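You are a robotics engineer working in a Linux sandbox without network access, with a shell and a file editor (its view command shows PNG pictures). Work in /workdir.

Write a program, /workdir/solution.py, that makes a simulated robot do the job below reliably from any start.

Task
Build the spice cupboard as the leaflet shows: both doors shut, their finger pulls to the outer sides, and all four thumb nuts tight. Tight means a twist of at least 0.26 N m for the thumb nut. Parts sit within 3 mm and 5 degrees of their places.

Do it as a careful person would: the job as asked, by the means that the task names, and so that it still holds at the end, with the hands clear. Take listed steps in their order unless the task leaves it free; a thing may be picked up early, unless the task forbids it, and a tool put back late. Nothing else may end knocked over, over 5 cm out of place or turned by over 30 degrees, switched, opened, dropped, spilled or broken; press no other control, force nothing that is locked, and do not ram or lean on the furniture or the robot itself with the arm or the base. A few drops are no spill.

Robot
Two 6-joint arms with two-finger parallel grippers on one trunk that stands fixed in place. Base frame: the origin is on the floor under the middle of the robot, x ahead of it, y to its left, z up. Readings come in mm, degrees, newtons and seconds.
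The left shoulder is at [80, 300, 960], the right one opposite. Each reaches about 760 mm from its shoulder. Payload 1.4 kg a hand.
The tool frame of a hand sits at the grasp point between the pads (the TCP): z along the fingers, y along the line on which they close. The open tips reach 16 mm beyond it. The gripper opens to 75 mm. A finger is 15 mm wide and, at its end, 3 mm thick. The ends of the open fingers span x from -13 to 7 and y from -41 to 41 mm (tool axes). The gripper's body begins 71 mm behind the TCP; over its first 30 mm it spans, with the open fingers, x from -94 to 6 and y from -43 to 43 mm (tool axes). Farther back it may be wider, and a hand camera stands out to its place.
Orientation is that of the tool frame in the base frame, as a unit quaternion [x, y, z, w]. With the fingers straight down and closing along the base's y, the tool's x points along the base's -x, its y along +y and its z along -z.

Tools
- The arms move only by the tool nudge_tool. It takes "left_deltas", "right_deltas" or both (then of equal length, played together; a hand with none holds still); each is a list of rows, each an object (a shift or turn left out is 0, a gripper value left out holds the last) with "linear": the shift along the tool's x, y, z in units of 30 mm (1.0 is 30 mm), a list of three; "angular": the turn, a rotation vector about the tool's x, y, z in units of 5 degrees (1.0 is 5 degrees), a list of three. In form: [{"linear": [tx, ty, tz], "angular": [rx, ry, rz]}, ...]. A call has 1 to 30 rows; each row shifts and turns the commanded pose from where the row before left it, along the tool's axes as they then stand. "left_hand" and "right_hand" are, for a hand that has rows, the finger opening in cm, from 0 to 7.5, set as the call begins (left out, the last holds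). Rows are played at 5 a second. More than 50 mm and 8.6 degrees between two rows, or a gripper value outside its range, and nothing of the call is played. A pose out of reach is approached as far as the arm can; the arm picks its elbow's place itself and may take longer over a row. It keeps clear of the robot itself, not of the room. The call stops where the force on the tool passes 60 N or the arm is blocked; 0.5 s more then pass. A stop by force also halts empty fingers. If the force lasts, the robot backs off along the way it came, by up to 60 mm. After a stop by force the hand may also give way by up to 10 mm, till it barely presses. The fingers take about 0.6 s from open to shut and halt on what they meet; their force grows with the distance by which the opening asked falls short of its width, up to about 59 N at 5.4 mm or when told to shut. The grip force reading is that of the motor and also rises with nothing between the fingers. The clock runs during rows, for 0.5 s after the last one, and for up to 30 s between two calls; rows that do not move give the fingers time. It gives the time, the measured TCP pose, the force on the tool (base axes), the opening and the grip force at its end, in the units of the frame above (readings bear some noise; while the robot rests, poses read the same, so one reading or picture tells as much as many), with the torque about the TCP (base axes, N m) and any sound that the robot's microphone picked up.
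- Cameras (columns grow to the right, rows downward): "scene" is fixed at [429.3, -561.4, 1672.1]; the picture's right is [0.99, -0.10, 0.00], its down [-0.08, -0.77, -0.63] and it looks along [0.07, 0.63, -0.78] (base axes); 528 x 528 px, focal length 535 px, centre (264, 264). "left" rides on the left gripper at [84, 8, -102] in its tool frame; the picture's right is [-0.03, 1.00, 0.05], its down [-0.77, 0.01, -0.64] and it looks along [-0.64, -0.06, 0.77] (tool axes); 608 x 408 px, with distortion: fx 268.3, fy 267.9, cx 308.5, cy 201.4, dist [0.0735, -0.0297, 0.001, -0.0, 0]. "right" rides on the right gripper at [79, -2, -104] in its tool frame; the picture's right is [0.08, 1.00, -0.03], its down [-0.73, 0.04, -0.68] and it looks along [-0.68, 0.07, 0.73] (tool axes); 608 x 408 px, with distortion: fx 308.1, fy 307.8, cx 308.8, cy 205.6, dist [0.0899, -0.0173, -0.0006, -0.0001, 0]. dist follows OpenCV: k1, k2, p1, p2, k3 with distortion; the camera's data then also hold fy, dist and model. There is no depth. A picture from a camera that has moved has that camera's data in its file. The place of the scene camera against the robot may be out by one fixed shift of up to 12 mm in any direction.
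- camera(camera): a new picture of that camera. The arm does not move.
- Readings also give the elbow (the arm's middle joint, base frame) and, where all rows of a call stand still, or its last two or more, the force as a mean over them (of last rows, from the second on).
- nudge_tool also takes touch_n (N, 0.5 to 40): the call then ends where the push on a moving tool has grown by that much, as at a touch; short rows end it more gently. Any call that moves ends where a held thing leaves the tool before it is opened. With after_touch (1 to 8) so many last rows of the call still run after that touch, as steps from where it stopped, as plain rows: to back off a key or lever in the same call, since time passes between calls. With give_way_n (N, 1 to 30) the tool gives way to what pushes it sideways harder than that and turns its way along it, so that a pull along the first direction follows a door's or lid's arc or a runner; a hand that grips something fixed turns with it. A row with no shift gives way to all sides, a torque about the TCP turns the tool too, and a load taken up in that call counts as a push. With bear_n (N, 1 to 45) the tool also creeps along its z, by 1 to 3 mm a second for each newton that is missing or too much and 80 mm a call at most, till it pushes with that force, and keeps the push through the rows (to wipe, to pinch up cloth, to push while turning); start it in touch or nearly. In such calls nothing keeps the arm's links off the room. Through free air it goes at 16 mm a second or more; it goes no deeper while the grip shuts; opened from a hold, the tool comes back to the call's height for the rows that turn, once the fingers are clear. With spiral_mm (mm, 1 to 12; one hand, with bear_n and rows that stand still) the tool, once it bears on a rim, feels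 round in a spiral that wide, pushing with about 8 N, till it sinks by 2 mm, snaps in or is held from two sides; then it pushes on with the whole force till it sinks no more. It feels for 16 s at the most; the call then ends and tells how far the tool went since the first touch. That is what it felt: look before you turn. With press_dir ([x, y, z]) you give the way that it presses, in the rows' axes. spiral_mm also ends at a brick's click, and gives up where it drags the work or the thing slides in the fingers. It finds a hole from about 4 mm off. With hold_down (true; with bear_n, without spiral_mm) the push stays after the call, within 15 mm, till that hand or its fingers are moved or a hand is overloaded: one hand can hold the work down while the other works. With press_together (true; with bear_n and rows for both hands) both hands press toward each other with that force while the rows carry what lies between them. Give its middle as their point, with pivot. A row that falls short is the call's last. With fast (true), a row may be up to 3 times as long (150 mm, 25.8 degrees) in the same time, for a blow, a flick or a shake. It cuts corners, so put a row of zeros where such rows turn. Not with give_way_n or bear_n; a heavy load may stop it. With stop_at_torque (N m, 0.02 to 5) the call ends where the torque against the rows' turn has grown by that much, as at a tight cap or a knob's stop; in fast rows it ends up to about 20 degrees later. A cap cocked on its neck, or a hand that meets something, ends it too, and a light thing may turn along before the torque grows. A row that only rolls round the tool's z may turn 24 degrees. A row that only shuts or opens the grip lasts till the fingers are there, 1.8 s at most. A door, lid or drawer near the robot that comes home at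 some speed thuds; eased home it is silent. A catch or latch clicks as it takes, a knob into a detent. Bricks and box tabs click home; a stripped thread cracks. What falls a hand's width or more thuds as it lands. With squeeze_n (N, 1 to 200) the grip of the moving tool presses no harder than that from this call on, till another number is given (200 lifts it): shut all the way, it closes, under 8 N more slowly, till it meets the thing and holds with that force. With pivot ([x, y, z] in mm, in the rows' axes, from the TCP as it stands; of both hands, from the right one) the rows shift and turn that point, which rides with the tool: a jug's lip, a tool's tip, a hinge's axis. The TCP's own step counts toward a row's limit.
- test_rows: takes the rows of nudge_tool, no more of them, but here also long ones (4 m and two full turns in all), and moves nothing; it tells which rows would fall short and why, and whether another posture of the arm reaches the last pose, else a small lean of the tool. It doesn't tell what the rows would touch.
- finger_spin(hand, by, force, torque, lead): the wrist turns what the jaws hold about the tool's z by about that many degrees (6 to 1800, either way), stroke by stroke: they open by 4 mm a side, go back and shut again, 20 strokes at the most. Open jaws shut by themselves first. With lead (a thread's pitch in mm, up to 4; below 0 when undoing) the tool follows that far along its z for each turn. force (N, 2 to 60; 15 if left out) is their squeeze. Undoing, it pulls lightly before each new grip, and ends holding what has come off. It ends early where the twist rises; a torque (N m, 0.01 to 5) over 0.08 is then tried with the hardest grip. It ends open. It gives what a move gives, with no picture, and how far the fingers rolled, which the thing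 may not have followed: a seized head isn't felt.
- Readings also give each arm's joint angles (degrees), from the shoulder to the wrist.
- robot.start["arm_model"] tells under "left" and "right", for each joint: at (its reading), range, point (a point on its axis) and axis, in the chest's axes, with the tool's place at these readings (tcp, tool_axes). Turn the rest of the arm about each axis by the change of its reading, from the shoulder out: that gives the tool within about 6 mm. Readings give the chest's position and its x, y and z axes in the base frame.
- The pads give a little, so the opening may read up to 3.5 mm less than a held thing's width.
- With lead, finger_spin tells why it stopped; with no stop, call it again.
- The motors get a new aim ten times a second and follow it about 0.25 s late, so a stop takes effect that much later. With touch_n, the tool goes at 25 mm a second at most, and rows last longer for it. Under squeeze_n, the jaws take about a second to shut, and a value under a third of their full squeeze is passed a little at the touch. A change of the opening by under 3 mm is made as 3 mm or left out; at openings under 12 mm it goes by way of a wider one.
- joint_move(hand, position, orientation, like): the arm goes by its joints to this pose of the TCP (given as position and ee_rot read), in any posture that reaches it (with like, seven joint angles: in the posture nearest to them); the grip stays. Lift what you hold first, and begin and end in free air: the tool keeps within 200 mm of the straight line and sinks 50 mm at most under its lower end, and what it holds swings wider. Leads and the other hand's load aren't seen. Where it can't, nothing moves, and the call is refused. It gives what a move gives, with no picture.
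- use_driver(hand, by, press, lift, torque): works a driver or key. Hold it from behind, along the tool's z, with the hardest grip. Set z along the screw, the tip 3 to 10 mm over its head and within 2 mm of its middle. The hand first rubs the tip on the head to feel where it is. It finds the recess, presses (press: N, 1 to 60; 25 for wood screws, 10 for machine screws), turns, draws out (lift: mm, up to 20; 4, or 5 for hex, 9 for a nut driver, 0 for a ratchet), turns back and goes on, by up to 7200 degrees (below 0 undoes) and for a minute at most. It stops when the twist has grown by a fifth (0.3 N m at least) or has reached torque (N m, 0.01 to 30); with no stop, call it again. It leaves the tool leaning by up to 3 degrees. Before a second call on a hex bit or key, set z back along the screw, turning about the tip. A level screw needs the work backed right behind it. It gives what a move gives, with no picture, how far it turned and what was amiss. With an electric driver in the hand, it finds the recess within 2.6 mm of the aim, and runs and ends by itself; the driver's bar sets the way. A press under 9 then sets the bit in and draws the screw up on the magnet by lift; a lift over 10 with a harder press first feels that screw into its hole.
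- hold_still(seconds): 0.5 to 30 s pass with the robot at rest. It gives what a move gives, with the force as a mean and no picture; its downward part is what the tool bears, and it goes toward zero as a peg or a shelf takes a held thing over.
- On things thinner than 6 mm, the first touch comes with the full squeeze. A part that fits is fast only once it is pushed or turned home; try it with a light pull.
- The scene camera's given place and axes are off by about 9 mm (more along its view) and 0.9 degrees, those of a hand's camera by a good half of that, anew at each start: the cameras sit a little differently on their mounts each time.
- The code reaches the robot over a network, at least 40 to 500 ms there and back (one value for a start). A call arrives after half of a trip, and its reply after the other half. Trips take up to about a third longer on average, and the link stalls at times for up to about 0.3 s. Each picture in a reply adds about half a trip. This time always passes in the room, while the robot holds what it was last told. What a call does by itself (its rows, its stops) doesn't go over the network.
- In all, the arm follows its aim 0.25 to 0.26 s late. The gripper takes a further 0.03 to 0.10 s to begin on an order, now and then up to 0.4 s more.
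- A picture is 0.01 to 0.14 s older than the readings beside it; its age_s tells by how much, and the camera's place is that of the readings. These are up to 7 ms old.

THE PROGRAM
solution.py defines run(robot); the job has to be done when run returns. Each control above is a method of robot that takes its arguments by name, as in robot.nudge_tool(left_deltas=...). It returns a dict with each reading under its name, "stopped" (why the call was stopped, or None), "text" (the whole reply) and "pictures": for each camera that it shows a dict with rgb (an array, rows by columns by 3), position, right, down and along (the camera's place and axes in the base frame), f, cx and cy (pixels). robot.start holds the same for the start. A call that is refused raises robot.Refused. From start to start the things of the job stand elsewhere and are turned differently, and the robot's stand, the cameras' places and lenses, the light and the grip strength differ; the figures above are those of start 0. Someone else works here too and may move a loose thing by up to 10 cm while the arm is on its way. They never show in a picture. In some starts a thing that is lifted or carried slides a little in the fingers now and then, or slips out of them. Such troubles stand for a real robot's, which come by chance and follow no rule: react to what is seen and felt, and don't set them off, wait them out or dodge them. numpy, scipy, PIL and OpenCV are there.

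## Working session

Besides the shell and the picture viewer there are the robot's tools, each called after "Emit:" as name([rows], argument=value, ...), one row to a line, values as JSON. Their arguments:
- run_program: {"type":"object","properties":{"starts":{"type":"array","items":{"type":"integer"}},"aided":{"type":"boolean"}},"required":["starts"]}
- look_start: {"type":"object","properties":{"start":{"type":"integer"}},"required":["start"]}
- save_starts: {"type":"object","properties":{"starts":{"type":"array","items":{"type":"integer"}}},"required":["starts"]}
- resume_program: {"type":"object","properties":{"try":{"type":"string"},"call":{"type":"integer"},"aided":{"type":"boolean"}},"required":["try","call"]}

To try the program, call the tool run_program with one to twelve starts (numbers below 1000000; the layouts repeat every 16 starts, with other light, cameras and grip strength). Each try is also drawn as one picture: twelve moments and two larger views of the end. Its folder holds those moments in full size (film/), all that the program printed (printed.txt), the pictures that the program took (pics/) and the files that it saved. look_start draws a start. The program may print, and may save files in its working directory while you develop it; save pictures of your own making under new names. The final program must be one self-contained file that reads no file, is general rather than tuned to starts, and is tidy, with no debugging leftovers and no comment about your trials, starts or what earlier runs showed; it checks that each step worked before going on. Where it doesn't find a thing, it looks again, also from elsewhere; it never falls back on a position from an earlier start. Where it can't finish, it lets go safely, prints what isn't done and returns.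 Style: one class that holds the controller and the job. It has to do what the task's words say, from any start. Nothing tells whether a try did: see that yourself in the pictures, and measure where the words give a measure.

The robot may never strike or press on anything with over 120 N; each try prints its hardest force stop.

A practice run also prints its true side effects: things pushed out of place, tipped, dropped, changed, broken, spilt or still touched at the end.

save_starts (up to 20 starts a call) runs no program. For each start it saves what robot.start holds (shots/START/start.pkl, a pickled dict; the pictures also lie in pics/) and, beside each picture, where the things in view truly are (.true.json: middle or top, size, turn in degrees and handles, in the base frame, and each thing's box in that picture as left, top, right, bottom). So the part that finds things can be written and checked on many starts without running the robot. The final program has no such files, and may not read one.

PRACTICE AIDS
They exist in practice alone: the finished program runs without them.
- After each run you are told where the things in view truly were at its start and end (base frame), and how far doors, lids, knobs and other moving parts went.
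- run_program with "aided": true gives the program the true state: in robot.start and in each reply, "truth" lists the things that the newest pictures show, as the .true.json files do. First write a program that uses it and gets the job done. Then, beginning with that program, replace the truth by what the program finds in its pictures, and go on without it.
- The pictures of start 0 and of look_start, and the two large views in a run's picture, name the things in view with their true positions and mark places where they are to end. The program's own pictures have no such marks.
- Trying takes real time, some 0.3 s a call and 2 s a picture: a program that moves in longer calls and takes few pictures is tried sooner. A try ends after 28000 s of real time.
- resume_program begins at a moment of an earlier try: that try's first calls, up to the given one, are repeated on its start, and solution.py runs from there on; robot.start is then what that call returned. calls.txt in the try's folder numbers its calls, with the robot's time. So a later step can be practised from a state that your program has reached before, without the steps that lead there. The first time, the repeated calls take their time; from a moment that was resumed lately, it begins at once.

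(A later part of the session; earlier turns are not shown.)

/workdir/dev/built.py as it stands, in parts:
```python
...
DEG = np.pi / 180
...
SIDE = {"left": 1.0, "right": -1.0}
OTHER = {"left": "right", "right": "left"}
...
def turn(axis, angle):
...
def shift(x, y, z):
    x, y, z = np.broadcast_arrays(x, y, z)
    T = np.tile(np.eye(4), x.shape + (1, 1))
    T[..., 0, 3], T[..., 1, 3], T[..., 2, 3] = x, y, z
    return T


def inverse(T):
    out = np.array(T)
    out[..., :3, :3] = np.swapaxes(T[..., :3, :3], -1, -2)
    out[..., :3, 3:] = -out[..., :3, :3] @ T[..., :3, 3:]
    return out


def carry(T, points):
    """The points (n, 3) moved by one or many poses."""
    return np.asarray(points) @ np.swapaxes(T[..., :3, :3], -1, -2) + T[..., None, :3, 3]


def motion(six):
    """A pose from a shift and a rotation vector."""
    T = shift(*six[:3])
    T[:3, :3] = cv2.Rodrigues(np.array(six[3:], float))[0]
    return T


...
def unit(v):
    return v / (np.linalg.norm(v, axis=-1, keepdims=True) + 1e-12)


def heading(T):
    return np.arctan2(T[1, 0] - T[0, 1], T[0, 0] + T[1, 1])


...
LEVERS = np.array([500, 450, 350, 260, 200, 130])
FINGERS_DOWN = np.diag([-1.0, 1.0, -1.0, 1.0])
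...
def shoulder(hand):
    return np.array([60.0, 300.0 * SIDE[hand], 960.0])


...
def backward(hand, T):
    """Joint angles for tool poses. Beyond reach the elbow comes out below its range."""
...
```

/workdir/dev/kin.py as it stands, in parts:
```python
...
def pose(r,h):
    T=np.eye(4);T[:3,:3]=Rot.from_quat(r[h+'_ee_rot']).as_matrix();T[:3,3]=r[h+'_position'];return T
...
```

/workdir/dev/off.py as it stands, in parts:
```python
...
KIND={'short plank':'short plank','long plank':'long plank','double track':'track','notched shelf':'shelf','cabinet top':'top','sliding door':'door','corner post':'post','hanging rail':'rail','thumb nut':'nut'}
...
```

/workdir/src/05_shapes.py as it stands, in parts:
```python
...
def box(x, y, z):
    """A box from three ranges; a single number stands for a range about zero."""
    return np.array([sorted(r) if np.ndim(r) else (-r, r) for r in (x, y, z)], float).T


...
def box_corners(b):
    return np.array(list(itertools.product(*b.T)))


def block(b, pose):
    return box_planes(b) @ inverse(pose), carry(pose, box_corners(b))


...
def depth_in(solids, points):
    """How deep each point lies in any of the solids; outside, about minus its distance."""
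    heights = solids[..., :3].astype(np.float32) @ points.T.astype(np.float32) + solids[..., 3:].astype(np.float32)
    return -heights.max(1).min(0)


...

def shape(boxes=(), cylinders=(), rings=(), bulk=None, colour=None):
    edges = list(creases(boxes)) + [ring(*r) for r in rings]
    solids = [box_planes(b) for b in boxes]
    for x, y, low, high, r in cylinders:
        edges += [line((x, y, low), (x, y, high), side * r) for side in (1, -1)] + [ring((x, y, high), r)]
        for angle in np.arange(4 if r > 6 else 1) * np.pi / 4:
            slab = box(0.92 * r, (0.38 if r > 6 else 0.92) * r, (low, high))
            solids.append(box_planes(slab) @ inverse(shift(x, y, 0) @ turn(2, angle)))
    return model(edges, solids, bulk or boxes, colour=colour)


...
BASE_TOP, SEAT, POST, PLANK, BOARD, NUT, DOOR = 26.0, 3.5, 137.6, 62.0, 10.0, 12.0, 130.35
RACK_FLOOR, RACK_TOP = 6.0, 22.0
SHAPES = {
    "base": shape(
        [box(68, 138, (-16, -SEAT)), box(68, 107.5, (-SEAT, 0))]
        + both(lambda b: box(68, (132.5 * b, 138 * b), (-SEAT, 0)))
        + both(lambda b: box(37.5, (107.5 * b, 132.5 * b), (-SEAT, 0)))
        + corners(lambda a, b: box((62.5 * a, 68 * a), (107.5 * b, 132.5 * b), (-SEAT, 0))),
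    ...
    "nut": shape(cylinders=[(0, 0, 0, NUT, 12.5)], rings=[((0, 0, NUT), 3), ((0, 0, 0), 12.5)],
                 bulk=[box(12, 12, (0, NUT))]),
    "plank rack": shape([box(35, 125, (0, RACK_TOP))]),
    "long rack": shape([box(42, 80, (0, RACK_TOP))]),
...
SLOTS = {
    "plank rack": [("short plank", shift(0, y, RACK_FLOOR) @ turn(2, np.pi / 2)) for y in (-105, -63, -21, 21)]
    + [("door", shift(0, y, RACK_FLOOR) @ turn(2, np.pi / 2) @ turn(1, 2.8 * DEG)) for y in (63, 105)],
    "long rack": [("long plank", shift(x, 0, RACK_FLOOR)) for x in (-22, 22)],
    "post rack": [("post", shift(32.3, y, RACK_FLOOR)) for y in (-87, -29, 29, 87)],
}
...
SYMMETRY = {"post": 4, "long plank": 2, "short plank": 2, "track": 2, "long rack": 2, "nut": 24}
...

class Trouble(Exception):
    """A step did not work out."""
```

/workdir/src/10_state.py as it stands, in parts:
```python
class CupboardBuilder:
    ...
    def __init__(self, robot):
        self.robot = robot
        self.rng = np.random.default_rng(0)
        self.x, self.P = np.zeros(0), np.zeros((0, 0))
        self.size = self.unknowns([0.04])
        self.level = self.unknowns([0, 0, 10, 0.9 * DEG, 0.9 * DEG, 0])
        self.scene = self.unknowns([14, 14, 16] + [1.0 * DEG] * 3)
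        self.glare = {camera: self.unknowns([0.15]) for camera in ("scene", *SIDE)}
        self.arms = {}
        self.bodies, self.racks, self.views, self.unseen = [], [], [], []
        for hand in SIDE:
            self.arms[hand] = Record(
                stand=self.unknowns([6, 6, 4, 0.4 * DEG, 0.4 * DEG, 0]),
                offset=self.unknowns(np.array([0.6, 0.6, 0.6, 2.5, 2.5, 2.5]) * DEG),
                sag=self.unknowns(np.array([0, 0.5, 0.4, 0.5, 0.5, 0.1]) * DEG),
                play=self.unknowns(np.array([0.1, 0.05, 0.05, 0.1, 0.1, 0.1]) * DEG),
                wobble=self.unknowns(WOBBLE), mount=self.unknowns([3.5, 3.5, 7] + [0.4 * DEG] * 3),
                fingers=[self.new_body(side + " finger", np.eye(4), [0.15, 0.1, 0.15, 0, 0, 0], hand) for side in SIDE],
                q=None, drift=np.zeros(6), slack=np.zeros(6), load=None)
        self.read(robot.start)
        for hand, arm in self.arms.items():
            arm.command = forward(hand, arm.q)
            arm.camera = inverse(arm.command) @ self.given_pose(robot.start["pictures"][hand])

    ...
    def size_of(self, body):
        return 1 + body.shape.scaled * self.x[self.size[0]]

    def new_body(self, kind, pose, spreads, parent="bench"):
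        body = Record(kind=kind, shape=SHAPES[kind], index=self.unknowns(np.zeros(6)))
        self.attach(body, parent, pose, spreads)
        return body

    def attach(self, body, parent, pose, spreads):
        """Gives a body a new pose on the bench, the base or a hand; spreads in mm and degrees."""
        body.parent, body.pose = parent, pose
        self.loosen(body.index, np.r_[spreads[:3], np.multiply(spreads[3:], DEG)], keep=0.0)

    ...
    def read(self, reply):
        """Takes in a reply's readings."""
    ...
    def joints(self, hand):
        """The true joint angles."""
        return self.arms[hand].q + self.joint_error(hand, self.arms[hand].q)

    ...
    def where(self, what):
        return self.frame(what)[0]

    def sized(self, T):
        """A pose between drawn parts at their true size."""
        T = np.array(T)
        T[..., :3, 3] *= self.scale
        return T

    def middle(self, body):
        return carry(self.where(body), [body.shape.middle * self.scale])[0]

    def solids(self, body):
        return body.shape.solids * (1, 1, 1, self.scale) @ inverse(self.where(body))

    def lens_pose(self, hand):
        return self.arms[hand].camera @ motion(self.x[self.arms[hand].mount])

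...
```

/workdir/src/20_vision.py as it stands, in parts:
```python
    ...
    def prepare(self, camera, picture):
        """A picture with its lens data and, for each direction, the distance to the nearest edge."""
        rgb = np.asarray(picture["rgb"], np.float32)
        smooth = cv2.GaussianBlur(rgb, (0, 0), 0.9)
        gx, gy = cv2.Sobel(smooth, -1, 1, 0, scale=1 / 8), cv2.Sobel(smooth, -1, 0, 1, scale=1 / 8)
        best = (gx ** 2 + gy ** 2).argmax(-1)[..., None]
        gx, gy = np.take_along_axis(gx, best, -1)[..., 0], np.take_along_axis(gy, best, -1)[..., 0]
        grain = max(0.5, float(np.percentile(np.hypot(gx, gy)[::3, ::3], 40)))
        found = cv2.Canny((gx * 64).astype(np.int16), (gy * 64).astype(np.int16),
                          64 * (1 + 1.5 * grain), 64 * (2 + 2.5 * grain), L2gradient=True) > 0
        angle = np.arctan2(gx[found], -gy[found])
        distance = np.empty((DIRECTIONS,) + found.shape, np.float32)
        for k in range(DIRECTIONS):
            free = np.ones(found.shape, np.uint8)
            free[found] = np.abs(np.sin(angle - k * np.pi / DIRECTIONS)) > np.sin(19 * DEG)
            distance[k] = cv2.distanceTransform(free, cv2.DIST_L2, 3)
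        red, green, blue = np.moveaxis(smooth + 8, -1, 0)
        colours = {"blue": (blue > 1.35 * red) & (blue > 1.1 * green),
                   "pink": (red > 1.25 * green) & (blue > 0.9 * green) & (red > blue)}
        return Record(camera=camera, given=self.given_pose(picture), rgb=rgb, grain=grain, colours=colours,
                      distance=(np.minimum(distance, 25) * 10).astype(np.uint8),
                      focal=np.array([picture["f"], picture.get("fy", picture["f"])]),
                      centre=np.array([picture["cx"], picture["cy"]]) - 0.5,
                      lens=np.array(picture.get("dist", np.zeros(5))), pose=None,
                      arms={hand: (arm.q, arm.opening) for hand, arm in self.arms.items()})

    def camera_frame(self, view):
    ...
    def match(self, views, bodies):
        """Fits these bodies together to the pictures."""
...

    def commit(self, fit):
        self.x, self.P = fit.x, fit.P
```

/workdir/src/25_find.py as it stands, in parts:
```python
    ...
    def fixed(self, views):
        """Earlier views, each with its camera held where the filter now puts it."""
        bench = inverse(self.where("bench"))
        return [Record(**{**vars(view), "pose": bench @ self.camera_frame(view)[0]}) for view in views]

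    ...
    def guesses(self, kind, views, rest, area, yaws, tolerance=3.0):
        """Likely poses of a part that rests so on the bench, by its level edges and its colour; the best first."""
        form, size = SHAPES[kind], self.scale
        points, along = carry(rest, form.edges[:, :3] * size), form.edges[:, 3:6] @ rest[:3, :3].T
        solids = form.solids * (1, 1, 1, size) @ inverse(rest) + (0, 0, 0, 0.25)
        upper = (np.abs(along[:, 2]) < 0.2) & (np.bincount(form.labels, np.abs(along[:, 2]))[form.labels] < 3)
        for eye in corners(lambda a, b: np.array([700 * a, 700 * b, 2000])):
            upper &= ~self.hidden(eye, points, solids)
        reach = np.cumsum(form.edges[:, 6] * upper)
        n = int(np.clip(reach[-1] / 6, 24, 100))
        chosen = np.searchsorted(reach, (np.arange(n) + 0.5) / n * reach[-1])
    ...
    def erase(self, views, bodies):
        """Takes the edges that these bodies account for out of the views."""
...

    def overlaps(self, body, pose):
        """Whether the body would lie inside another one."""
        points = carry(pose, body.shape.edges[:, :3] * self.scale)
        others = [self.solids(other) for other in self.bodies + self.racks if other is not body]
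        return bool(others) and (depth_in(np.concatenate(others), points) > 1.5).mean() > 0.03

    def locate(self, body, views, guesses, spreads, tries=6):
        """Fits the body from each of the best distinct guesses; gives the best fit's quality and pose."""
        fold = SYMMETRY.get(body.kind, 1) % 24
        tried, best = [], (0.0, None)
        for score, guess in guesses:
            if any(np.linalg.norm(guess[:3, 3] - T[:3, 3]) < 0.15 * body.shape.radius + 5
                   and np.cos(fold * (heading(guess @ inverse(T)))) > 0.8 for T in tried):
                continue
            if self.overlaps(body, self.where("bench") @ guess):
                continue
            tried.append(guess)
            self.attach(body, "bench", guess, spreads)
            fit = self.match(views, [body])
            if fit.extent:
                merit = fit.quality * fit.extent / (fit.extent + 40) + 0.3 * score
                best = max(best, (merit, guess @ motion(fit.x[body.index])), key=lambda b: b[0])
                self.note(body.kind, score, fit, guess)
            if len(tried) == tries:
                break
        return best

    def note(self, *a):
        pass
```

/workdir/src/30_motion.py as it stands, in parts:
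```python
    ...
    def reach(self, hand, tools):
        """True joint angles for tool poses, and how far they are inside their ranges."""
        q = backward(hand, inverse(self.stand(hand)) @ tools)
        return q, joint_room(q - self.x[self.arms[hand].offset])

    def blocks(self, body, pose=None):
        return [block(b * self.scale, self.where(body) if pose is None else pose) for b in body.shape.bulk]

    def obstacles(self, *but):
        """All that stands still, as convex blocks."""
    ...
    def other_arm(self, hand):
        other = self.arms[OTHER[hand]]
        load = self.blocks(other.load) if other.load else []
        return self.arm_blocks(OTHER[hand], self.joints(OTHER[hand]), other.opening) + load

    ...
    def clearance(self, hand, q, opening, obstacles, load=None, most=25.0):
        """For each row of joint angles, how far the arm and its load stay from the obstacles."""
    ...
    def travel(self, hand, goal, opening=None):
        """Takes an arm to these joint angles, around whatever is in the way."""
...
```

```bash
cd /workdir && python3 - <<'E'
def sub(p,a,b,n=1):
    s=open(p).read();assert a in s,(p,a);open(p,'w').write(s.replace(a,b))
p='src/05_shapes.py'
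sub(p,'''

class Trouble(Exception):
    """A step did not work out."""

''','')
sub(p,'''def shape(boxes=(), cylinders=(), rings=(), bulk=None, colour=None):''','''def shape(boxes=(), cylinders=(), rings=(), bulk=None, colour=None, scaled=1.0):''')
sub(p,"bulk or boxes, colour=colour)","bulk or boxes, scaled, colour=colour)")
sub(p,'''                 bulk=[box(12, 12, (0, NUT))]),
''','''                 bulk=[box(12, 12, (0, NUT))], colour=("dark", (6, 7, NUT))),
    "leaflet": shape([box((0, 1), 188, (0, 274))], bulk=[box((-4, 30), 198, (0, 284))], scaled=0.0),
''')
p='src/10_state.py'
sub(p,"body = Record(kind=kind,","body = Record(number=len(self.x), kind=kind, placed=False,")
sub(p,"[body.shape.middle * self.scale]","[body.shape.middle * self.size_of(body)]")
sub(p,"body.shape.solids * (1, 1, 1, self.scale)","body.shape.solids * (1, 1, 1, self.size_of(body))")
p='src/20_vision.py'
sub(p,'''(red > blue)}''','''(red > blue),
                   "dark": red < 0.6 * cv2.blur(red, (61, 61))}''')
p='src/30_motion.py'
sub(p,"Trouble(","RuntimeError(")
sub(p,"block(b * self.scale, self.where(body) if","block(b * self.size_of(body), self.where(body) if")
p='src/25_find.py'
sub(p,"form, size = SHAPES[kind], self.scale","form = SHAPES[kind]\n        size = self.scale ** form.scaled")
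s=open(p).read()
s=s[:s.index("    def overlaps")]+'''    def overlaps(self, body, pose):
        """Whether the body would lie inside another one."""
        out = body.shape.edges[:, :3] - body.shape.middle
        points = carry(self.where("bench") @ pose, (body.shape.middle + out - 4 * unit(out)) * self.size_of(body))
        others = [self.solids(other) for other in self.bodies + self.racks if other is not body]
        return bool(others) and (depth_in(np.concatenate(others), points) > 1.0).mean() > 0.03

    def locate(self, body, views, guesses, spreads, tries=5):
        """Fits the body from each of the best distinct guesses; gives the best fit, with its merit and guess."""
        fold = SYMMETRY.get(body.kind, 1) % 24
        tried, best = [], Record(merit=0.0)
        for score, guess in guesses:
            if any(np.linalg.norm(guess[:3, 3] - T[:3, 3]) < 0.15 * body.shape.radius + 5
                   and np.cos(fold * (heading(guess @ inverse(T)))) > 0.8 for T in tried) or self.overlaps(body, guess):
                continue
            tried.append(guess)
            self.attach(body, "bench", guess, spreads)
            fit = self.match(views, [body])
            fit.merit, fit.guess = fit.quality * fit.extent / (fit.extent + 40) + 0.3 * score, guess
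            best = max(best, fit, key=lambda f: f.merit)
            if len(tried) == tries:
                break
        return best

    def discover(self, kind, views, area, rests, yaws=None, spreads=(2, 3, 0.7, 0.3, 0.3, 1.5)):
        """Looks for one more thing of this kind in an area of the bench, and takes it in if it is there."""
        if yaws is None:
            yaws = np.arange(0, 2 * np.pi / SYMMETRY.get(kind, 1), min(15 * DEG, 6 / SHAPES[kind].radius))
        views = self.fixed(views)
        self.erase(views, self.bodies + self.racks)
        guesses = [g for rest in rests for g in self.guesses(kind, views, self.sized(rest), area, yaws, 1 + spreads[0])]
        body = self.new_body(kind, np.eye(4), spreads)
        self.bodies.append(body)
        fit = self.locate(body, views, sorted(guesses, key=lambda g: -g[0]), spreads)
        if fit.merit < FOUND:
            self.bodies.remove(body)
            return None
        self.attach(body, "bench", fit.guess @ motion(fit.x[body.index]), np.multiply(spreads, 0.5))
        return body

    def area(self, x, y):
        """The bounds on the bench of a region that is given from the base."""
        tips = carry(inverse(self.where("bench")) @ self.where(self.base), box_corners(box(x, y, 0)))
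        return np.array([tips.min(0), tips.max(0)])[:, :2]

    def discover_rack(self, kind, views):
        rack = self.discover("full " + kind, views, self.area(*WHOLE_BENCH), [np.eye(4)], spreads=(2, 2, 0.7, 0.2, 0.2, 1.5))
        if rack:
            self.racks.append(self.bodies.pop())
            rack.kind, rack.shape = kind, SHAPES[kind]
            parts = [self.new_body(part, self.sized(T), RACK_PLAY[part], rack) for part, T in SLOTS[kind]]
            self.bodies += parts
            for part in parts:
                self.accept(self.match(self.fixed(views), [part]))
        return rack

    def discover_part(self, kind, views, area=None):
        if kind in SLOTS:
            return self.discover_rack(kind, views)
        if kind == "nut":
            board = next((rack for rack in self.racks if rack.kind == "post rack"), self.base)
            return self.discover(kind, views, board.pose[:2, 3] + [[-130], [130]], [shift(0, 0, RACK_TOP)],
                                 spreads=(1.5, 1.5, 0.7, 0.3, 0.3, 0))
        area = self.area(*WHOLE_BENCH) if area is None else area
        if kind == "top":
            return self.discover(kind, views, area, [shift(0, 0, 18)], spreads=(5, 5, 6, 3, 3, 2))
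        return self.discover(kind, views, area, [np.eye(4)], spreads=(2, 5, 0.7, 0.3, 0.3, 1.5))

    # ------------------------------------------------------------ looking

    def accept(self, fit):
        good = fit.quality > 0.45 + 8 / (fit.extent + 10)
        if good:
            self.x, self.P = fit.x, fit.P
        return good

    def look(self, camera, focus=None):
        """Takes a picture and fits the known parts to it. Tells whether it bears out the part in focus."""
        view = self.prepare(camera, self.robot.camera(camera=camera)["pictures"][camera])
        self.views = self.views[-19:] + [view]
        self.lenses[camera] = view
        arm = self.arms.get(camera)
        if arm and arm.opening > 2 and not arm.load:
            self.accept(self.match([view], arm.fingers))
        others = [body for body in self.bodies if body is not focus]
        if others:
            self.accept(self.match([view], others))
        return bool(focus) and self.accept(self.match([view], [focus]))

    def viewpoints(self, hand, target, distance, slopes):
        """Clear postures in which the hand's camera has the target beside its fingers, and where it then is."""
        toward = np.arctan2(*(target - shoulder(hand))[1::-1])
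        swing, slope, roll, far = self.rng.uniform((-1.5, slopes[0] * DEG, -1, 0.85), (1.5, slopes[1] * DEG, 1, 1.4), (2500, 4)).T
        sight = shift(*target) @ turn(2, toward + swing) @ turn(1, -slope) @ turn(2, roll) @ shift(0, 0, far * distance)
        q, room = self.reach(hand, sight @ turn(1, 24 * DEG) @ FINGERS_DOWN @ shift(*-self.lens_pose(hand)[:3, 3]))
        keep = np.flatnonzero(room > 3 * DEG)[:250]
        keep = keep[self.clearance(hand, q[keep], AJAR, self.obstacles() + self.other_arm(hand)) > 20]
        return q[keep], sight[keep, :3, 3]

    def look_over(self, hand, target, distance=370.0, focus=None):
        """Looks down on a spot from a side from which it has not been seen lately."""
        for slopes in ((10, 45), (45, 65)):
            q, eyes = self.viewpoints(hand, target, distance * (1 + slopes[0] / 200), slopes)
            if len(q):
                earlier = np.array([self.camera_frame(view)[0][:3, 3] for view in self.views])
                novelty = np.linalg.norm(eyes[:, None] - earlier, axis=2).min(1).clip(0, 0.35 * distance)
                effort = 0.15 * np.linalg.norm((q - self.joints(hand)) * LEVERS, axis=1)
                self.travel(hand, q[np.argmax(novelty - effort - 0.3 * np.linalg.norm(eyes - target, axis=1))], AJAR)
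                return self.look(hand, focus)
        return False

    def park(self, hand):
        tool = shift(215, 400 * SIDE[hand], 1030) @ turn(2, 30 * DEG * SIDE[hand]) @ turn(1, -15 * DEG) @ FINGERS_DOWN
        goal = self.reach(hand, tool)[0]
        if np.abs((goal - self.joints(hand)) * LEVERS).max() > 25:
            self.travel(hand, goal)

    def find_base(self):
        """Finds the base with its rods while the arms' errors are still unknown."""
        self.base = self.new_body("base", np.eye(4), np.zeros(6))
        self.base.placed = True
        for y, swing, hand in [(y, swing, hand) for y, swing in ((200, -12), (120, -30), (330, 10)) for hand in SIDE]:
            tool = shift(340, y * SIDE[hand], 1020) @ turn(2, swing * DEG * SIDE[hand]) @ turn(1, -10 * DEG) @ FINGERS_DOWN
            self.travel(hand, self.reach(hand, tool)[0], AJAR)
            self.look(hand)
            views = self.views[-1:]
            eye = (inverse(self.where("bench")) @ self.camera_frame(views[0])[0])[:3, 3]
            guesses = [g for z in np.linspace(-50, 50, 5) + BASE_TOP for g in self.guesses(
                "base", views, shift(0, 0, z), np.array([[380, -200], [750, 400]]), np.arange(-36, 37, 4) * DEG, 6)[:30]]
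            for _, T in guesses:
                T[:3, 3] = eye + (T[:3, 3] - eye) * (BASE_TOP - eye[2]) / (T[2, 3] - eye[2])
            self.bodies = [self.base]
            fit = self.locate(self.base, views, sorted(guesses, key=lambda g: -g[0]), (25, 25, 0.3, 0.1, 0.1, 4))
            if fit.merit > 0.66 and self.accept(fit):
                return hand
            self.bodies = []
            self.park(hand)
        raise RuntimeError("the base was not found")

    def survey(self):
        """Finds everything, and measures the arms' errors against the base."""
        self.unseen = [block(box((200, 1500), 1500, (0, 945)), np.eye(4)), block(box((680, 1500), 1500, (0, 1000)), np.eye(4))]
        for hand in SIDE:
            self.look(hand)
            self.park(hand)
        first = self.find_base()
        for hand in (first, OTHER[first]):
            for x, y in SURVEY_SPOTS[hand]:
                self.look_over(hand, carry(self.where(self.base), [(x, y, 0)])[0])
            self.park(hand)
        self.look("scene")
        behind = heading(self.where(self.base)) + np.arange(-10, 11, 2) * DEG
        if self.discover("leaflet", self.views, self.area((80, 230), 140), [turn(1, 30 * DEG)], behind, (4, 8, 1, 0.3, 1, 1.5)):
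            self.racks.append(self.bodies.pop())
            self.unseen = []
        else:
            self.unseen = [block(box((0, 100), 280, (0, 284)), self.where(self.base) @ shift(108, 0, -BASE_TOP) @ turn(1, 30 * DEG))]
        for kind in (*SLOTS, "shelf", "top", "rail", "track", "nut", "nut", "nut", "nut"):
            self.discover_part(kind, self.views)
'''
open(p,'w').write(s)
sub('src/20_vision.py','''
    def commit(self, fit):
        self.x, self.P = fit.x, fit.P
''','')
sub('src/10_state.py',"self.arms = {}","self.arms, self.lenses, self.base = {}, {}, None")
s=open('src/05_shapes.py').read().rstrip()+'''
FOUND = 0.6
AJAR = 6.0
WHOLE_BENCH = (-300, 340), 620
SURVEY_SPOTS = {"left": [(0, 0), (0, 0), (0, 60), (-150, 60), (-130, 330), (-50, 450), (110, 430), (110, 270)],
                "right": [(0, 0), (0, 0), (0, -60), (-150, -30), (-110, -300), (60, -370), (60, -250)]}
RACK_PLAY = {"post": (0.7, 0.7, 0.4, 0.5, 0.5, 2), "door": (0.7, 2, 0.4, 0.2, 2, 1),
             "short plank": (0.7, 2, 0.4, 0.2, 0.7, 0.7), "long plank": (0.7, 2, 0.4, 0.2, 0.7, 0.7)}
'''
open('src/05_shapes.py','w').write(s)
s=open('src/10_state.py').read().lstrip('\n');open('src/10_state.py','w').write('\n\n'+s)
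E
cat > dev/hooks.py <<'E'
"""dev harness: logging, checkpoints, snapshots"""
import sys;sys.path.insert(0,'/workdir/dev')
from off import *
import traceback,zlib
class Link:
    def __init__(s,robot,n=0):s.r,s.n,s.start,s.Refused=robot,n,robot.start,robot.Refused;s.truth=None
    def __getattr__(s,name):
        def call(**k):
            s.n+=1;r=getattr(s.r,name)(**k)
            if r.get('truth'):s.truth=r['truth']
            if name!='camera':
                ex=[l for l in r['text'].split('\n') if l and not l.startswith(('left_','right_','time_s','chest','left joints','right joints','truth'))]
                if ex or r['stopped']:print('  !',s.n,r['stopped'],ex)
            return r
        return call
class Dev(CupboardBuilder):
    def say(s,*a):print('[%d %.0fs cpu%.0f]'%(s.robot.n,s.reply['time_s'],time.process_time()),*a)
    def accept(s,fit):
        g=super().accept(fit);s.__dict__.setdefault('fits',[]).append('%.2f/%d%s'%(fit.quality,fit.extent,'' if g else 'X'));return g
    def look(s,camera,focus=None):
        s.fits=[];g=super().look(camera,focus);s.say('look',camera,focus.kind if focus else '',*s.fits)
        s.dump(f's{s.robot.n:04d}.pkl',1);return g
    def locate(s,body,*a,**k):
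        f=super().locate(body,*a,**k);s.say('locate',body.kind,'%.2f'%f.merit,f.guess[:3,3] if f.merit else '');return f
    def dump(s,name,nv):
        def slim(v):return Record(**{**vars(v),'rgb':cv2.imencode('.png',v.rgb.astype(np.uint8))[1],'distance':None,'colours':None})
        d={k:v for k,v in vars(s).items() if k!='robot'}
        d['views']=[slim(v) for v in s.views[-nv:]];d['lenses']={k:slim(v) for k,v in s.lenses.items()} if nv>1 else {}
        d['reply']={k:v for k,v in s.reply.items() if k!='pictures'};d['n']=s.robot.n;d['truth']=s.robot.truth
        class P(pickle.Pickler):
            def persistent_id(_,o):return IDS.get(id(o))
        import io;b=io.BytesIO();P(b).dump(d);open(name,'wb').write(zlib.compress(b.getvalue(),1))
    def checkpoint(s,tag,nv=2):s.dump(f'c{s.robot.n:04d}.pkl',nv);s.say('CHECKPOINT',tag)
    def truth(s,name):
        return [(t['centre'],t['yaw'],t['tilt']) for t in s.robot.truth or [] if KIND.get(t['name'],t['name'])==name]
IDS={id(v):k for k,v in SHAPES.items()}
def load(name,robot=None,cls=None):
    import io
    class U(pickle.Unpickler):
        def persistent_load(_,k):return SHAPES[k]
    d=U(io.BytesIO(zlib.decompress(open(name,'rb').read()))).load()
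    c=object.__new__(cls or Dev);vars(c).update(d);c.robot=Link(robot or Record(start=None,Refused=KeyError),d['n']);c.robot.truth=vars(c).pop('truth')
    def fat(v):
        G=v.given;w=c.prepare(v.camera,dict(rgb=cv2.imdecode(v.rgb,1),f=v.focal[0],fy=v.focal[1],cx=v.centre[0]+.5,cy=v.centre[1]+.5,dist=v.lens,position=G[:3,3],right=G[:3,0],down=G[:3,1],along=G[:3,2]));w.arms=v.arms;return w
    c.views=[fat(v) for v in c.views];c.lenses={k:fat(v) for k,v in c.lenses.items()}
    return c
def harness(robot,job,resume=None):
    out=sys.stdout;sys.stdout=open('log.txt','w',buffering=1)
    c=load('/workdir/runs/'+resume,robot) if resume else Dev(Link(robot))
    try:job(c)
    except Exception:traceback.print_exc(file=sys.stdout);c.checkpoint('crash')
    c.say('END');sys.stdout=out
E
cat > solution.py <<'E'
import sys;sys.path.insert(0,'/workdir/dev')
from hooks import *
def job(c):
    c.survey();c.checkpoint('survey',20)
def run(robot):harness(robot,job)
E
cat > dev/fake.py <<'E'
"""kinematic stand-in for the robot, to catch slips in the code before a run"""
from hooks import *
class Fake:
    Refused=KeyError
    def __init__(s,st,c=None):
        s.start=st;s.t=0;s.T={};s.g={}
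        for h in SIDE:
            T=shift(*st[h+'_position']);T[:3,:3]=Rotation.from_quat(st[h+'_ee_rot']).as_matrix();s.T[h]=T;s.g[h]=st[h+'_opening']
    def camera(s,camera):return {'pictures':s.start['pictures']}
    def nudge_tool(s,**k):
        r={'text':'','stopped':None}
        for h,sd in SIDE.items():
            for row in k.get(h+'_deltas',[]):s.T[h]=s.T[h]@motion(np.r_[np.array(row['linear'])*30,np.array(row['angular'])*5*DEG]);s.t+=.2
            s.g[h]=k.get(h+'_hand',s.g[h]/10)*10;q=backward(h,s.T[h])/DEG
            r.update({h+'_joint angles':[-sd*q[0],q[1],0,q[2],q[3],90+sd*q[4],sd*q[5]],h+'_position':s.T[h][:3,3].copy(),h+'_opening':s.g[h],h+'_ft_force':[0,0,0]})
        s.t+=.5;r['time_s']=s.t;return r
E
mkdir -p v/tmp && cd v/tmp && python3 -c "
import sys;sys.path.insert(0,'/workdir/dev')
from fake import *
st,D=survey(1);c=Dev(Link(Fake(st)))
def fb():
    c.base=c.new_body('base',shift(514,0,26),[1]*6);c.bodies=[c.base];return 'left'
c.find_base=fb;c.dump=lambda *a:0
c.survey()
" 2>&1 | tail -40
```

```text
[1 0s cpu0] look left  0.99/231
[3 2s cpu0] look right  0.91/244
[6 8s cpu1] look left  0.08/195X 0.23/1841X
[8 10s cpu1] look left  0.08/195X 0.30/1235X
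[10 11s cpu1] look left  0.08/195X 0.18/1073X
[12 15s cpu1] look left  0.08/194X 0.21/1135X
[14 17s cpu1] look left  0.08/195X 0.35/413X
[16 18s cpu1] look left  0.08/195X 1.00/45
[18 20s cpu1] look left  0.08/195X 0.00/45X
[20 22s cpu1] look left  0.08/195X 0.65/57
[23 30s cpu1] look right  0.31/201X 0.20/1552X
[25 32s cpu1] look right  0.26/202X 0.23/1284X
[27 34s cpu2] look right  0.32/202X 0.26/1497X
[29 36s cpu2] look right  0.26/202X 0.27/924X
[31 38s cpu2] look right  0.32/202X 0.00/180X
[33 40s cpu2] look right  0.31/201X 0.19/967X
[35 42s cpu2] look right  0.26/202X 0.00/0X
[37 46s cpu2] look scene  0.65/1011
[37 46s cpu4] locate leaflet 0.25 [652.37 -86.59   0.  ]
[37 46s cpu6] locate full plank rack 0.23 [355.92 570.4    0.  ]
[37 46s cpu7] locate full long rack 0.37 [ 230.92 -474.6     0.  ]
[37 46s cpu9] locate full post rack 0.28 [238.42 507.9    0.  ]
[37 46s cpu12] locate shelf 0.27 [325.92 495.4    0.  ]
[37 46s cpu15] locate top 0.28 [305.92 542.9   18.51]
[37 46s cpu17] locate rail 0.44 [ 310.92 -472.1     0.  ]
[37 46s cpu19] locate track 0.47 [ 213.42 -424.6     0.  ]
[37 46s cpu20] locate nut 0.38 [411.5   52.5   22.63]
[37 46s cpu21] locate nut 0.36 [411.5   52.5   22.63]
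[37 46s cpu22] locate nut 0.35 [411.5   52.5   22.63]
[37 46s cpu23] locate nut 0.36 [411.5   52.5   22.63]
```

Emit:
run_program(starts=[48,49,50,51,52,53,54,55], aided=true)

```text
start 48: the program ran to its end; ended at 24 s after 19 calls; force stops 0; side effects: none; picture: runs/010_start48/film.png
truly, at the start (base frame, mm): double track middle [559.0, 469.0, 739.0], turned -82.0 degrees; short plank middle [344.0, 441.0, 769.0], turned -165.0 degrees; short plank middle [355.0, 402.0, 769.0], turned -165.0 degrees; short plank middle [366.0, 363.0, 769.0], turned -165.0 degrees; notched shelf middle [433.0, 91.0, 746.0], turned -72.0 degrees; short plank middle [376.0, 323.0, 769.0], turned -165.0 degrees; long plank middle [442.0, 456.0, 769.0], turned 91.0 degrees; long plank middle [485.0, 457.0, 769.0], turned 91.0 degrees; cabinet top middle [717.0, -167.0, 759.0], turned 10.0 degrees; sliding door middle [322.0, 523.0, 802.0], turned 15.0 degrees; sliding door middle [333.0, 484.0, 802.0], turned 15.0 degrees; corner post middle [485.0, -92.0, 806.0], turned 106.0 degrees; hanging rail middle [714.0, 530.0, 747.0], turned -132.0 degrees; corner post middle [501.0, -146.0, 806.0], turned 107.0 degrees; corner post middle [517.0, -200.0, 806.0], turned 106.0 degrees; corner post middle [532.0, -254.0, 806.0], turned 106.0 degrees
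truly, at the end (base frame, mm): double track middle [559.0, 469.0, 739.0], turned -82.0 degrees; short plank middle [344.0, 441.0, 769.0], turned -165.0 degrees; short plank middle [355.0, 402.0, 769.0], turned -165.0 degrees; short plank middle [366.0, 363.0, 769.0], turned -165.0 degrees; notched shelf middle [433.0, 91.0, 746.0], turned -72.0 degrees; short plank middle [376.0, 323.0, 769.0], turned -165.0 degrees; long plank middle [442.0, 456.0, 769.0], turned 91.0 degrees; long plank middle [485.0, 457.0, 769.0], turned 91.0 degrees; cabinet top middle [717.0, -167.0, 759.0], turned 10.0 degrees; sliding door middle [322.0, 523.0, 802.0], turned 15.0 degrees; sliding door middle [333.0, 484.0, 802.0], turned 15.0 degrees; corner post middle [485.0, -92.0, 806.0], turned 106.0 degrees; hanging rail middle [714.0, 530.0, 747.0], turned -132.0 degrees; corner post middle [501.0, -146.0, 806.0], turned 107.0 degrees; corner post middle [517.0, -200.0, 806.0], turned 106.0 degrees; corner post middle [532.0, -254.0, 806.0], turned 106.0 degrees

start 49: the program ran to its end; ended at 59 s after 39 calls; force stops 0; side effects: none; picture: runs/010_start49/film.png
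truly, at the start (base frame, mm): double track middle [600.0, 339.0, 731.0], turned -90.0 degrees; short plank middle [358.0, 383.0, 763.0], turned 175.0 degrees; short plank middle [355.0, 339.0, 763.0], turned 175.0 degrees; short plank middle [351.0, 295.0, 763.0], turned 175.0 degrees; notched shelf middle [334.0, 3.0, 738.0], turned 95.0 degrees; short plank middle [347.0, 251.0, 763.0], turned 175.0 degrees; long plank middle [482.0, 362.0, 763.0], turned 74.0 degrees; long plank middle [527.0, 349.0, 763.0], turned 74.0 degrees; cabinet top middle [611.0, -419.0, 755.0], turned 64.0 degrees; sliding door middle [366.0, 475.0, 799.0], turned -5.0 degrees; sliding door middle [362.0, 431.0, 799.0], turned -5.0 degrees; corner post middle [496.0, -224.0, 803.0], turned 73.0 degrees; hanging rail middle [641.0, 341.0, 739.0], turned -91.0 degrees; corner post middle [481.0, -283.0, 803.0], turned 76.0 degrees; corner post middle [466.0, -342.0, 803.0], turned 76.0 degrees; corner post middle [451.0, -401.0, 803.0], turned 76.0 degrees
truly, at the end (base frame, mm): double track middle [600.0, 339.0, 731.0], turned -90.0 degrees; short plank middle [358.0, 383.0, 763.0], turned 175.0 degrees; short plank middle [355.0, 339.0, 763.0], turned 175.0 degrees; short plank middle [351.0, 295.0, 763.0], turned 175.0 degrees; notched shelf middle [334.0, 3.0, 738.0], turned 95.0 degrees; short plank middle [347.0, 251.0, 763.0], turned 175.0 degrees; long plank middle [482.0, 362.0, 763.0], turned 74.0 degrees; long plank middle [527.0, 349.0, 763.0], turned 74.0 degrees; cabinet top middle [611.0, -419.0, 755.0], turned 64.0 degrees; sliding door middle [366.0, 475.0, 799.0], turned -5.0 degrees; sliding door middle [362.0, 431.0, 799.0], turned -5.0 degrees; corner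 post middle [496.0, -224.0, 803.0], turned 73.0 degrees; hanging rail middle [641.0, 341.0, 739.0], turned -91.0 degrees; corner post middle [481.0, -283.0, 803.0], turned 76.0 degrees; corner post middle [466.0, -342.0, 803.0], turned 76.0 degrees; corner post middle [451.0, -401.0, 803.0], turned 76.0 degrees

start 50: the program ran to its end; ended at 71 s after 39 calls; force stops 0; side effects: none; picture: runs/010_start50/film.png
truly, at the start (base frame, mm): double track middle [738.0, 419.0, 745.0], turned -53.0 degrees; short plank middle [326.0, 416.0, 775.0], turned -170.0 degrees; short plank middle [333.0, 376.0, 775.0], turned -170.0 degrees; short plank middle [340.0, 336.0, 775.0], turned -170.0 degrees; notched shelf middle [367.0, 77.0, 752.0], turned 78.0 degrees; short plank middle [347.0, 295.0, 775.0], turned -170.0 degrees; long plank middle [470.0, 433.0, 775.0], turned 97.0 degrees; long plank middle [513.0, 438.0, 775.0], turned 97.0 degrees; cabinet top middle [594.0, -208.0, 767.0], turned -74.0 degrees; sliding door middle [312.0, 500.0, 809.0], turned 10.0 degrees; sliding door middle [319.0, 460.0, 809.0], turned 10.0 degrees; corner post middle [416.0, -161.0, 812.0], turned 102.0 degrees; hanging rail middle [590.0, 403.0, 753.0], turned -79.0 degrees; corner post middle [428.0, -216.0, 812.0], turned 15.0 degrees; corner post middle [440.0, -271.0, 812.0], turned 14.0 degrees; corner post middle [452.0, -326.0, 812.0], turned 102.0 degrees
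truly, at the end (base frame, mm): double track middle [738.0, 419.0, 745.0], turned -53.0 degrees; short plank middle [326.0, 416.0, 775.0], turned -170.0 degrees; short plank middle [333.0, 376.0, 775.0], turned -170.0 degrees; short plank middle [340.0, 336.0, 775.0], turned -170.0 degrees; notched shelf middle [367.0, 77.0, 752.0], turned 78.0 degrees; short plank middle [347.0, 295.0, 775.0], turned -170.0 degrees; long plank middle [470.0, 433.0, 775.0], turned 97.0 degrees; long plank middle [513.0, 438.0, 775.0], turned 97.0 degrees; cabinet top middle [594.0, -208.0, 767.0], turned -74.0 degrees; sliding door middle [312.0, 500.0, 809.0], turned 10.0 degrees; sliding door middle [319.0, 460.0, 809.0], turned 10.0 degrees; corner post middle [416.0, -161.0, 812.0], turned 102.0 degrees; hanging rail middle [590.0, 403.0, 753.0], turned -79.0 degrees; corner post middle [428.0, -216.0, 812.0], turned 15.0 degrees; corner post middle [440.0, -271.0, 812.0], turned 14.0 degrees; corner post middle [452.0, -326.0, 812.0], turned 102.0 degrees

start 51: the program ran to its end; ended at 74 s after 39 calls; force stops 0; side effects: none; picture: runs/010_start51/film.png
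truly, at the start (base frame, mm): double track middle [783.0, 366.0, 728.0], turned 80.0 degrees; short plank middle [319.0, 338.0, 757.0], turned 175.0 degrees; short plank middle [315.0, 298.0, 757.0], turned 175.0 degrees; short plank middle [312.0, 259.0, 757.0], turned 175.0 degrees; notched shelf middle [327.0, 2.0, 735.0], turned -100.0 degrees; short plank middle [309.0, 219.0, 757.0], turned 175.0 degrees; long plank middle [446.0, 324.0, 757.0], turned 91.0 degrees; long plank middle [487.0, 325.0, 757.0], turned 91.0 degrees; cabinet top middle [550.0, -295.0, 750.0], turned -178.0 degrees; sliding door middle [325.0, 420.0, 789.0], turned -5.0 degrees; sliding door middle [322.0, 380.0, 789.0], turned -5.0 degrees; corner post middle [372.0, -171.0, 793.0], turned 86.0 degrees; hanging rail middle [632.0, 333.0, 736.0], turned -84.0 degrees; corner post middle [368.0, -225.0, 793.0], turned 86.0 degrees; corner post middle [364.0, -280.0, 793.0], turned 86.0 degrees; corner post middle [360.0, -334.0, 793.0], turned 86.0 degrees
truly, at the end (base frame, mm): double track middle [783.0, 366.0, 728.0], turned 80.0 degrees; short plank middle [319.0, 338.0, 757.0], turned 175.0 degrees; short plank middle [315.0, 298.0, 757.0], turned 175.0 degrees; short plank middle [312.0, 259.0, 757.0], turned 175.0 degrees; notched shelf middle [327.0, 2.0, 735.0], turned -100.0 degrees; short plank middle [309.0, 219.0, 757.0], turned 175.0 degrees; long plank middle [446.0, 324.0, 757.0], turned 91.0 degrees; long plank middle [487.0, 325.0, 757.0], turned 91.0 degrees; cabinet top middle [550.0, -295.0, 750.0], turned -178.0 degrees; sliding door middle [325.0, 420.0, 789.0], turned -5.0 degrees; sliding door middle [322.0, 380.0, 789.0], turned -5.0 degrees; corner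 post middle [372.0, -171.0, 793.0], turned 86.0 degrees; hanging rail middle [632.0, 333.0, 736.0], turned -84.0 degrees; corner post middle [368.0, -225.0, 793.0], turned 86.0 degrees; corner post middle [364.0, -280.0, 793.0], turned 86.0 degrees; corner post middle [360.0, -334.0, 793.0], turned 86.0 degrees

start 52: the program ran to its end; ended at 49 s after 39 calls; force stops 0; side effects: none; picture: runs/010_start52/film.png
truly, at the start (base frame, mm): double track middle [522.0, 139.0, 731.0], turned -173.0 degrees; short plank middle [378.0, 332.0, 760.0], turned -175.0 degrees; short plank middle [381.0, 292.0, 760.0], turned -175.0 degrees; short plank middle [385.0, 252.0, 760.0], turned -175.0 degrees; notched shelf middle [372.0, -32.0, 737.0], turned -91.0 degrees; short plank middle [389.0, 212.0, 760.0], turned -175.0 degrees; long plank middle [481.0, 326.0, 760.0], turned 85.0 degrees; long plank middle [523.0, 322.0, 760.0], turned 85.0 degrees; cabinet top middle [577.0, -396.0, 755.0], turned -89.0 degrees; sliding door middle [370.0, 414.0, 793.0], turned 5.0 degrees; sliding door middle [374.0, 375.0, 793.0], turned 5.0 degrees; corner post middle [441.0, -252.0, 796.0], turned 87.0 degrees; hanging rail middle [732.0, 282.0, 738.0], turned 47.0 degrees; corner post middle [438.0, -307.0, 796.0], turned 87.0 degrees; corner post middle [435.0, -362.0, 796.0], turned 87.0 degrees; corner post middle [432.0, -417.0, 796.0], turned 87.0 degrees
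truly, at the end (base frame, mm): double track middle [522.0, 139.0, 731.0], turned -173.0 degrees; short plank middle [378.0, 332.0, 760.0], turned -175.0 degrees; short plank middle [381.0, 292.0, 760.0], turned -175.0 degrees; short plank middle [385.0, 252.0, 760.0], turned -175.0 degrees; notched shelf middle [372.0, -32.0, 737.0], turned -91.0 degrees; short plank middle [389.0, 212.0, 760.0], turned -175.0 degrees; long plank middle [481.0, 326.0, 760.0], turned 85.0 degrees; long plank middle [523.0, 322.0, 760.0], turned 85.0 degrees; cabinet top middle [577.0, -396.0, 755.0], turned -89.0 degrees; sliding door middle [370.0, 414.0, 793.0], turned 5.0 degrees; sliding door middle [374.0, 375.0, 793.0], turned 5.0 degrees; corner post middle [441.0, -252.0, 796.0], turned 87.0 degrees; hanging rail middle [732.0, 282.0, 738.0], turned 47.0 degrees; corner post middle [438.0, -307.0, 796.0], turned 87.0 degrees; corner post middle [435.0, -362.0, 796.0], turned 87.0 degrees; corner post middle [432.0, -417.0, 796.0], turned 87.0 degrees

start 53: the program ran to its end; ended at 58 s after 39 calls; force stops 0; side effects: none; picture: runs/010_start53/film.png
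truly, at the start (base frame, mm): double track middle [375.0, 255.0, 746.0], turned -71.0 degrees; short plank middle [225.0, 440.0, 777.0], turned -167.0 degrees; short plank middle [235.0, 398.0, 777.0], turned -167.0 degrees; short plank middle [245.0, 357.0, 777.0], turned -167.0 degrees; notched shelf middle [330.0, 126.0, 753.0], turned 115.0 degrees; short plank middle [255.0, 316.0, 777.0], turned -167.0 degrees; long plank middle [340.0, 505.0, 777.0], turned 118.0 degrees; long plank middle [380.0, 526.0, 777.0], turned 118.0 degrees; cabinet top middle [564.0, -101.0, 770.0], turned -70.0 degrees; sliding door middle [205.0, 525.0, 811.0], turned 13.0 degrees; sliding door middle [215.0, 484.0, 811.0], turned 13.0 degrees; corner post middle [414.0, -70.0, 815.0], turned -70.0 degrees; hanging rail middle [583.0, 545.0, 754.0], turned -21.0 degrees; corner post middle [433.0, -126.0, 815.0], turned 109.0 degrees; corner post middle [453.0, -181.0, 815.0], turned 21.0 degrees; corner post middle [472.0, -236.0, 815.0], turned 109.0 degrees
truly, at the end (base frame, mm): double track middle [375.0, 255.0, 746.0], turned -71.0 degrees; short plank middle [225.0, 440.0, 777.0], turned -167.0 degrees; short plank middle [235.0, 398.0, 777.0], turned -167.0 degrees; short plank middle [245.0, 357.0, 777.0], turned -167.0 degrees; notched shelf middle [330.0, 126.0, 753.0], turned 115.0 degrees; short plank middle [255.0, 316.0, 777.0], turned -167.0 degrees; long plank middle [340.0, 505.0, 777.0], turned 118.0 degrees; long plank middle [380.0, 526.0, 777.0], turned 118.0 degrees; cabinet top middle [564.0, -101.0, 770.0], turned -70.0 degrees; sliding door middle [205.0, 525.0, 811.0], turned 13.0 degrees; sliding door middle [215.0, 484.0, 811.0], turned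 13.0 degrees; corner post middle [414.0, -70.0, 815.0], turned -70.0 degrees; hanging rail middle [583.0, 545.0, 754.0], turned -21.0 degrees; corner post middle [433.0, -126.0, 815.0], turned 109.0 degrees; corner post middle [453.0, -181.0, 815.0], turned 21.0 degrees; corner post middle [472.0, -236.0, 815.0], turned 109.0 degrees

start 54: the program ran to its end; ended at 55 s after 39 calls; force stops 0; side effects: none; picture: runs/010_start54/film.png
truly, at the start (base frame, mm): double track middle [595.0, 362.0, 732.0], turned -85.0 degrees; short plank middle [397.0, 376.0, 764.0], turned -177.0 degrees; short plank middle [399.0, 332.0, 764.0], turned -177.0 degrees; short plank middle [402.0, 288.0, 764.0], turned -177.0 degrees; notched shelf middle [382.0, 72.0, 739.0], turned -99.0 degrees; short plank middle [404.0, 245.0, 764.0], turned -177.0 degrees; long plank middle [497.0, 352.0, 764.0], turned 91.0 degrees; long plank middle [543.0, 352.0, 764.0], turned 91.0 degrees; cabinet top middle [674.0, -325.0, 757.0], turned -83.0 degrees; sliding door middle [392.0, 467.0, 800.0], turned 3.0 degrees; sliding door middle [394.0, 423.0, 800.0], turned 3.0 degrees; corner post middle [470.0, -175.0, 804.0], turned 85.0 degrees; hanging rail middle [653.0, 358.0, 740.0], turned -85.0 degrees; corner post middle [464.0, -235.0, 804.0], turned 85.0 degrees; corner post middle [459.0, -296.0, 804.0], turned 85.0 degrees; corner post middle [454.0, -356.0, 804.0], turned -92.0 degrees
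truly, at the end (base frame, mm): double track middle [595.0, 362.0, 732.0], turned -85.0 degrees; short plank middle [397.0, 376.0, 764.0], turned -177.0 degrees; short plank middle [399.0, 332.0, 764.0], turned -177.0 degrees; short plank middle [402.0, 288.0, 764.0], turned -177.0 degrees; notched shelf middle [382.0, 72.0, 739.0], turned -99.0 degrees; short plank middle [404.0, 245.0, 764.0], turned -177.0 degrees; long plank middle [497.0, 352.0, 764.0], turned 91.0 degrees; long plank middle [543.0, 352.0, 764.0], turned 91.0 degrees; cabinet top middle [674.0, -325.0, 757.0], turned -83.0 degrees; sliding door middle [392.0, 467.0, 800.0], turned 3.0 degrees; sliding door middle [394.0, 423.0, 800.0], turned 3.0 degrees; corner post middle [470.0, -175.0, 804.0], turned 85.0 degrees; hanging rail middle [653.0, 358.0, 740.0], turned -85.0 degrees; corner post middle [464.0, -235.0, 804.0], turned 85.0 degrees; corner post middle [459.0, -296.0, 804.0], turned 85.0 degrees; corner post middle [454.0, -356.0, 804.0], turned -92.0 degrees

start 55: the program ran to its end; ended at 51 s after 39 calls; force stops 0; side effects: none; picture: runs/010_start55/film.png
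truly, at the start (base frame, mm): double track middle [663.0, 329.0, 735.0], turned -113.0 degrees; short plank middle [403.0, 323.0, 766.0], turned 173.0 degrees; short plank middle [398.0, 281.0, 766.0], turned 173.0 degrees; short plank middle [393.0, 239.0, 766.0], turned 173.0 degrees; notched shelf middle [381.0, -50.0, 742.0], turned 93.0 degrees; short plank middle [387.0, 197.0, 766.0], turned 173.0 degrees; long plank middle [539.0, 324.0, 766.0], turned 75.0 degrees; long plank middle [582.0, 313.0, 766.0], turned 75.0 degrees; cabinet top middle [624.0, -429.0, 758.0], turned -155.0 degrees; sliding door middle [413.0, 410.0, 801.0], turned -7.0 degrees; sliding door middle [408.0, 368.0, 801.0], turned -7.0 degrees; corner post middle [433.0, -285.0, 804.0], turned 69.0 degrees; hanging rail middle [785.0, 287.0, 743.0], turned 109.0 degrees; corner post middle [413.0, -340.0, 804.0], turned 69.0 degrees; corner post middle [392.0, -395.0, 804.0], turned 69.0 degrees; corner post middle [371.0, -449.0, 804.0], turned 69.0 degrees
truly, at the end (base frame, mm): double track middle [663.0, 329.0, 735.0], turned -113.0 degrees; short plank middle [403.0, 323.0, 766.0], turned 173.0 degrees; short plank middle [398.0, 281.0, 766.0], turned 173.0 degrees; short plank middle [393.0, 239.0, 766.0], turned 173.0 degrees; notched shelf middle [381.0, -50.0, 742.0], turned 93.0 degrees; short plank middle [387.0, 197.0, 766.0], turned 173.0 degrees; long plank middle [539.0, 324.0, 766.0], turned 75.0 degrees; long plank middle [582.0, 313.0, 766.0], turned 75.0 degrees; cabinet top middle [624.0, -429.0, 758.0], turned -155.0 degrees; sliding door middle [413.0, 410.0, 801.0], turned -7.0 degrees; sliding door middle [408.0, 368.0, 801.0], turned -7.0 degrees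; corner post middle [433.0, -285.0, 804.0], turned 69.0 degrees; hanging rail middle [785.0, 287.0, 743.0], turned 109.0 degrees; corner post middle [413.0, -340.0, 804.0], turned 69.0 degrees; corner post middle [392.0, -395.0, 804.0], turned 69.0 degrees; corner post middle [371.0, -449.0, 804.0], turned 69.0 degrees
```

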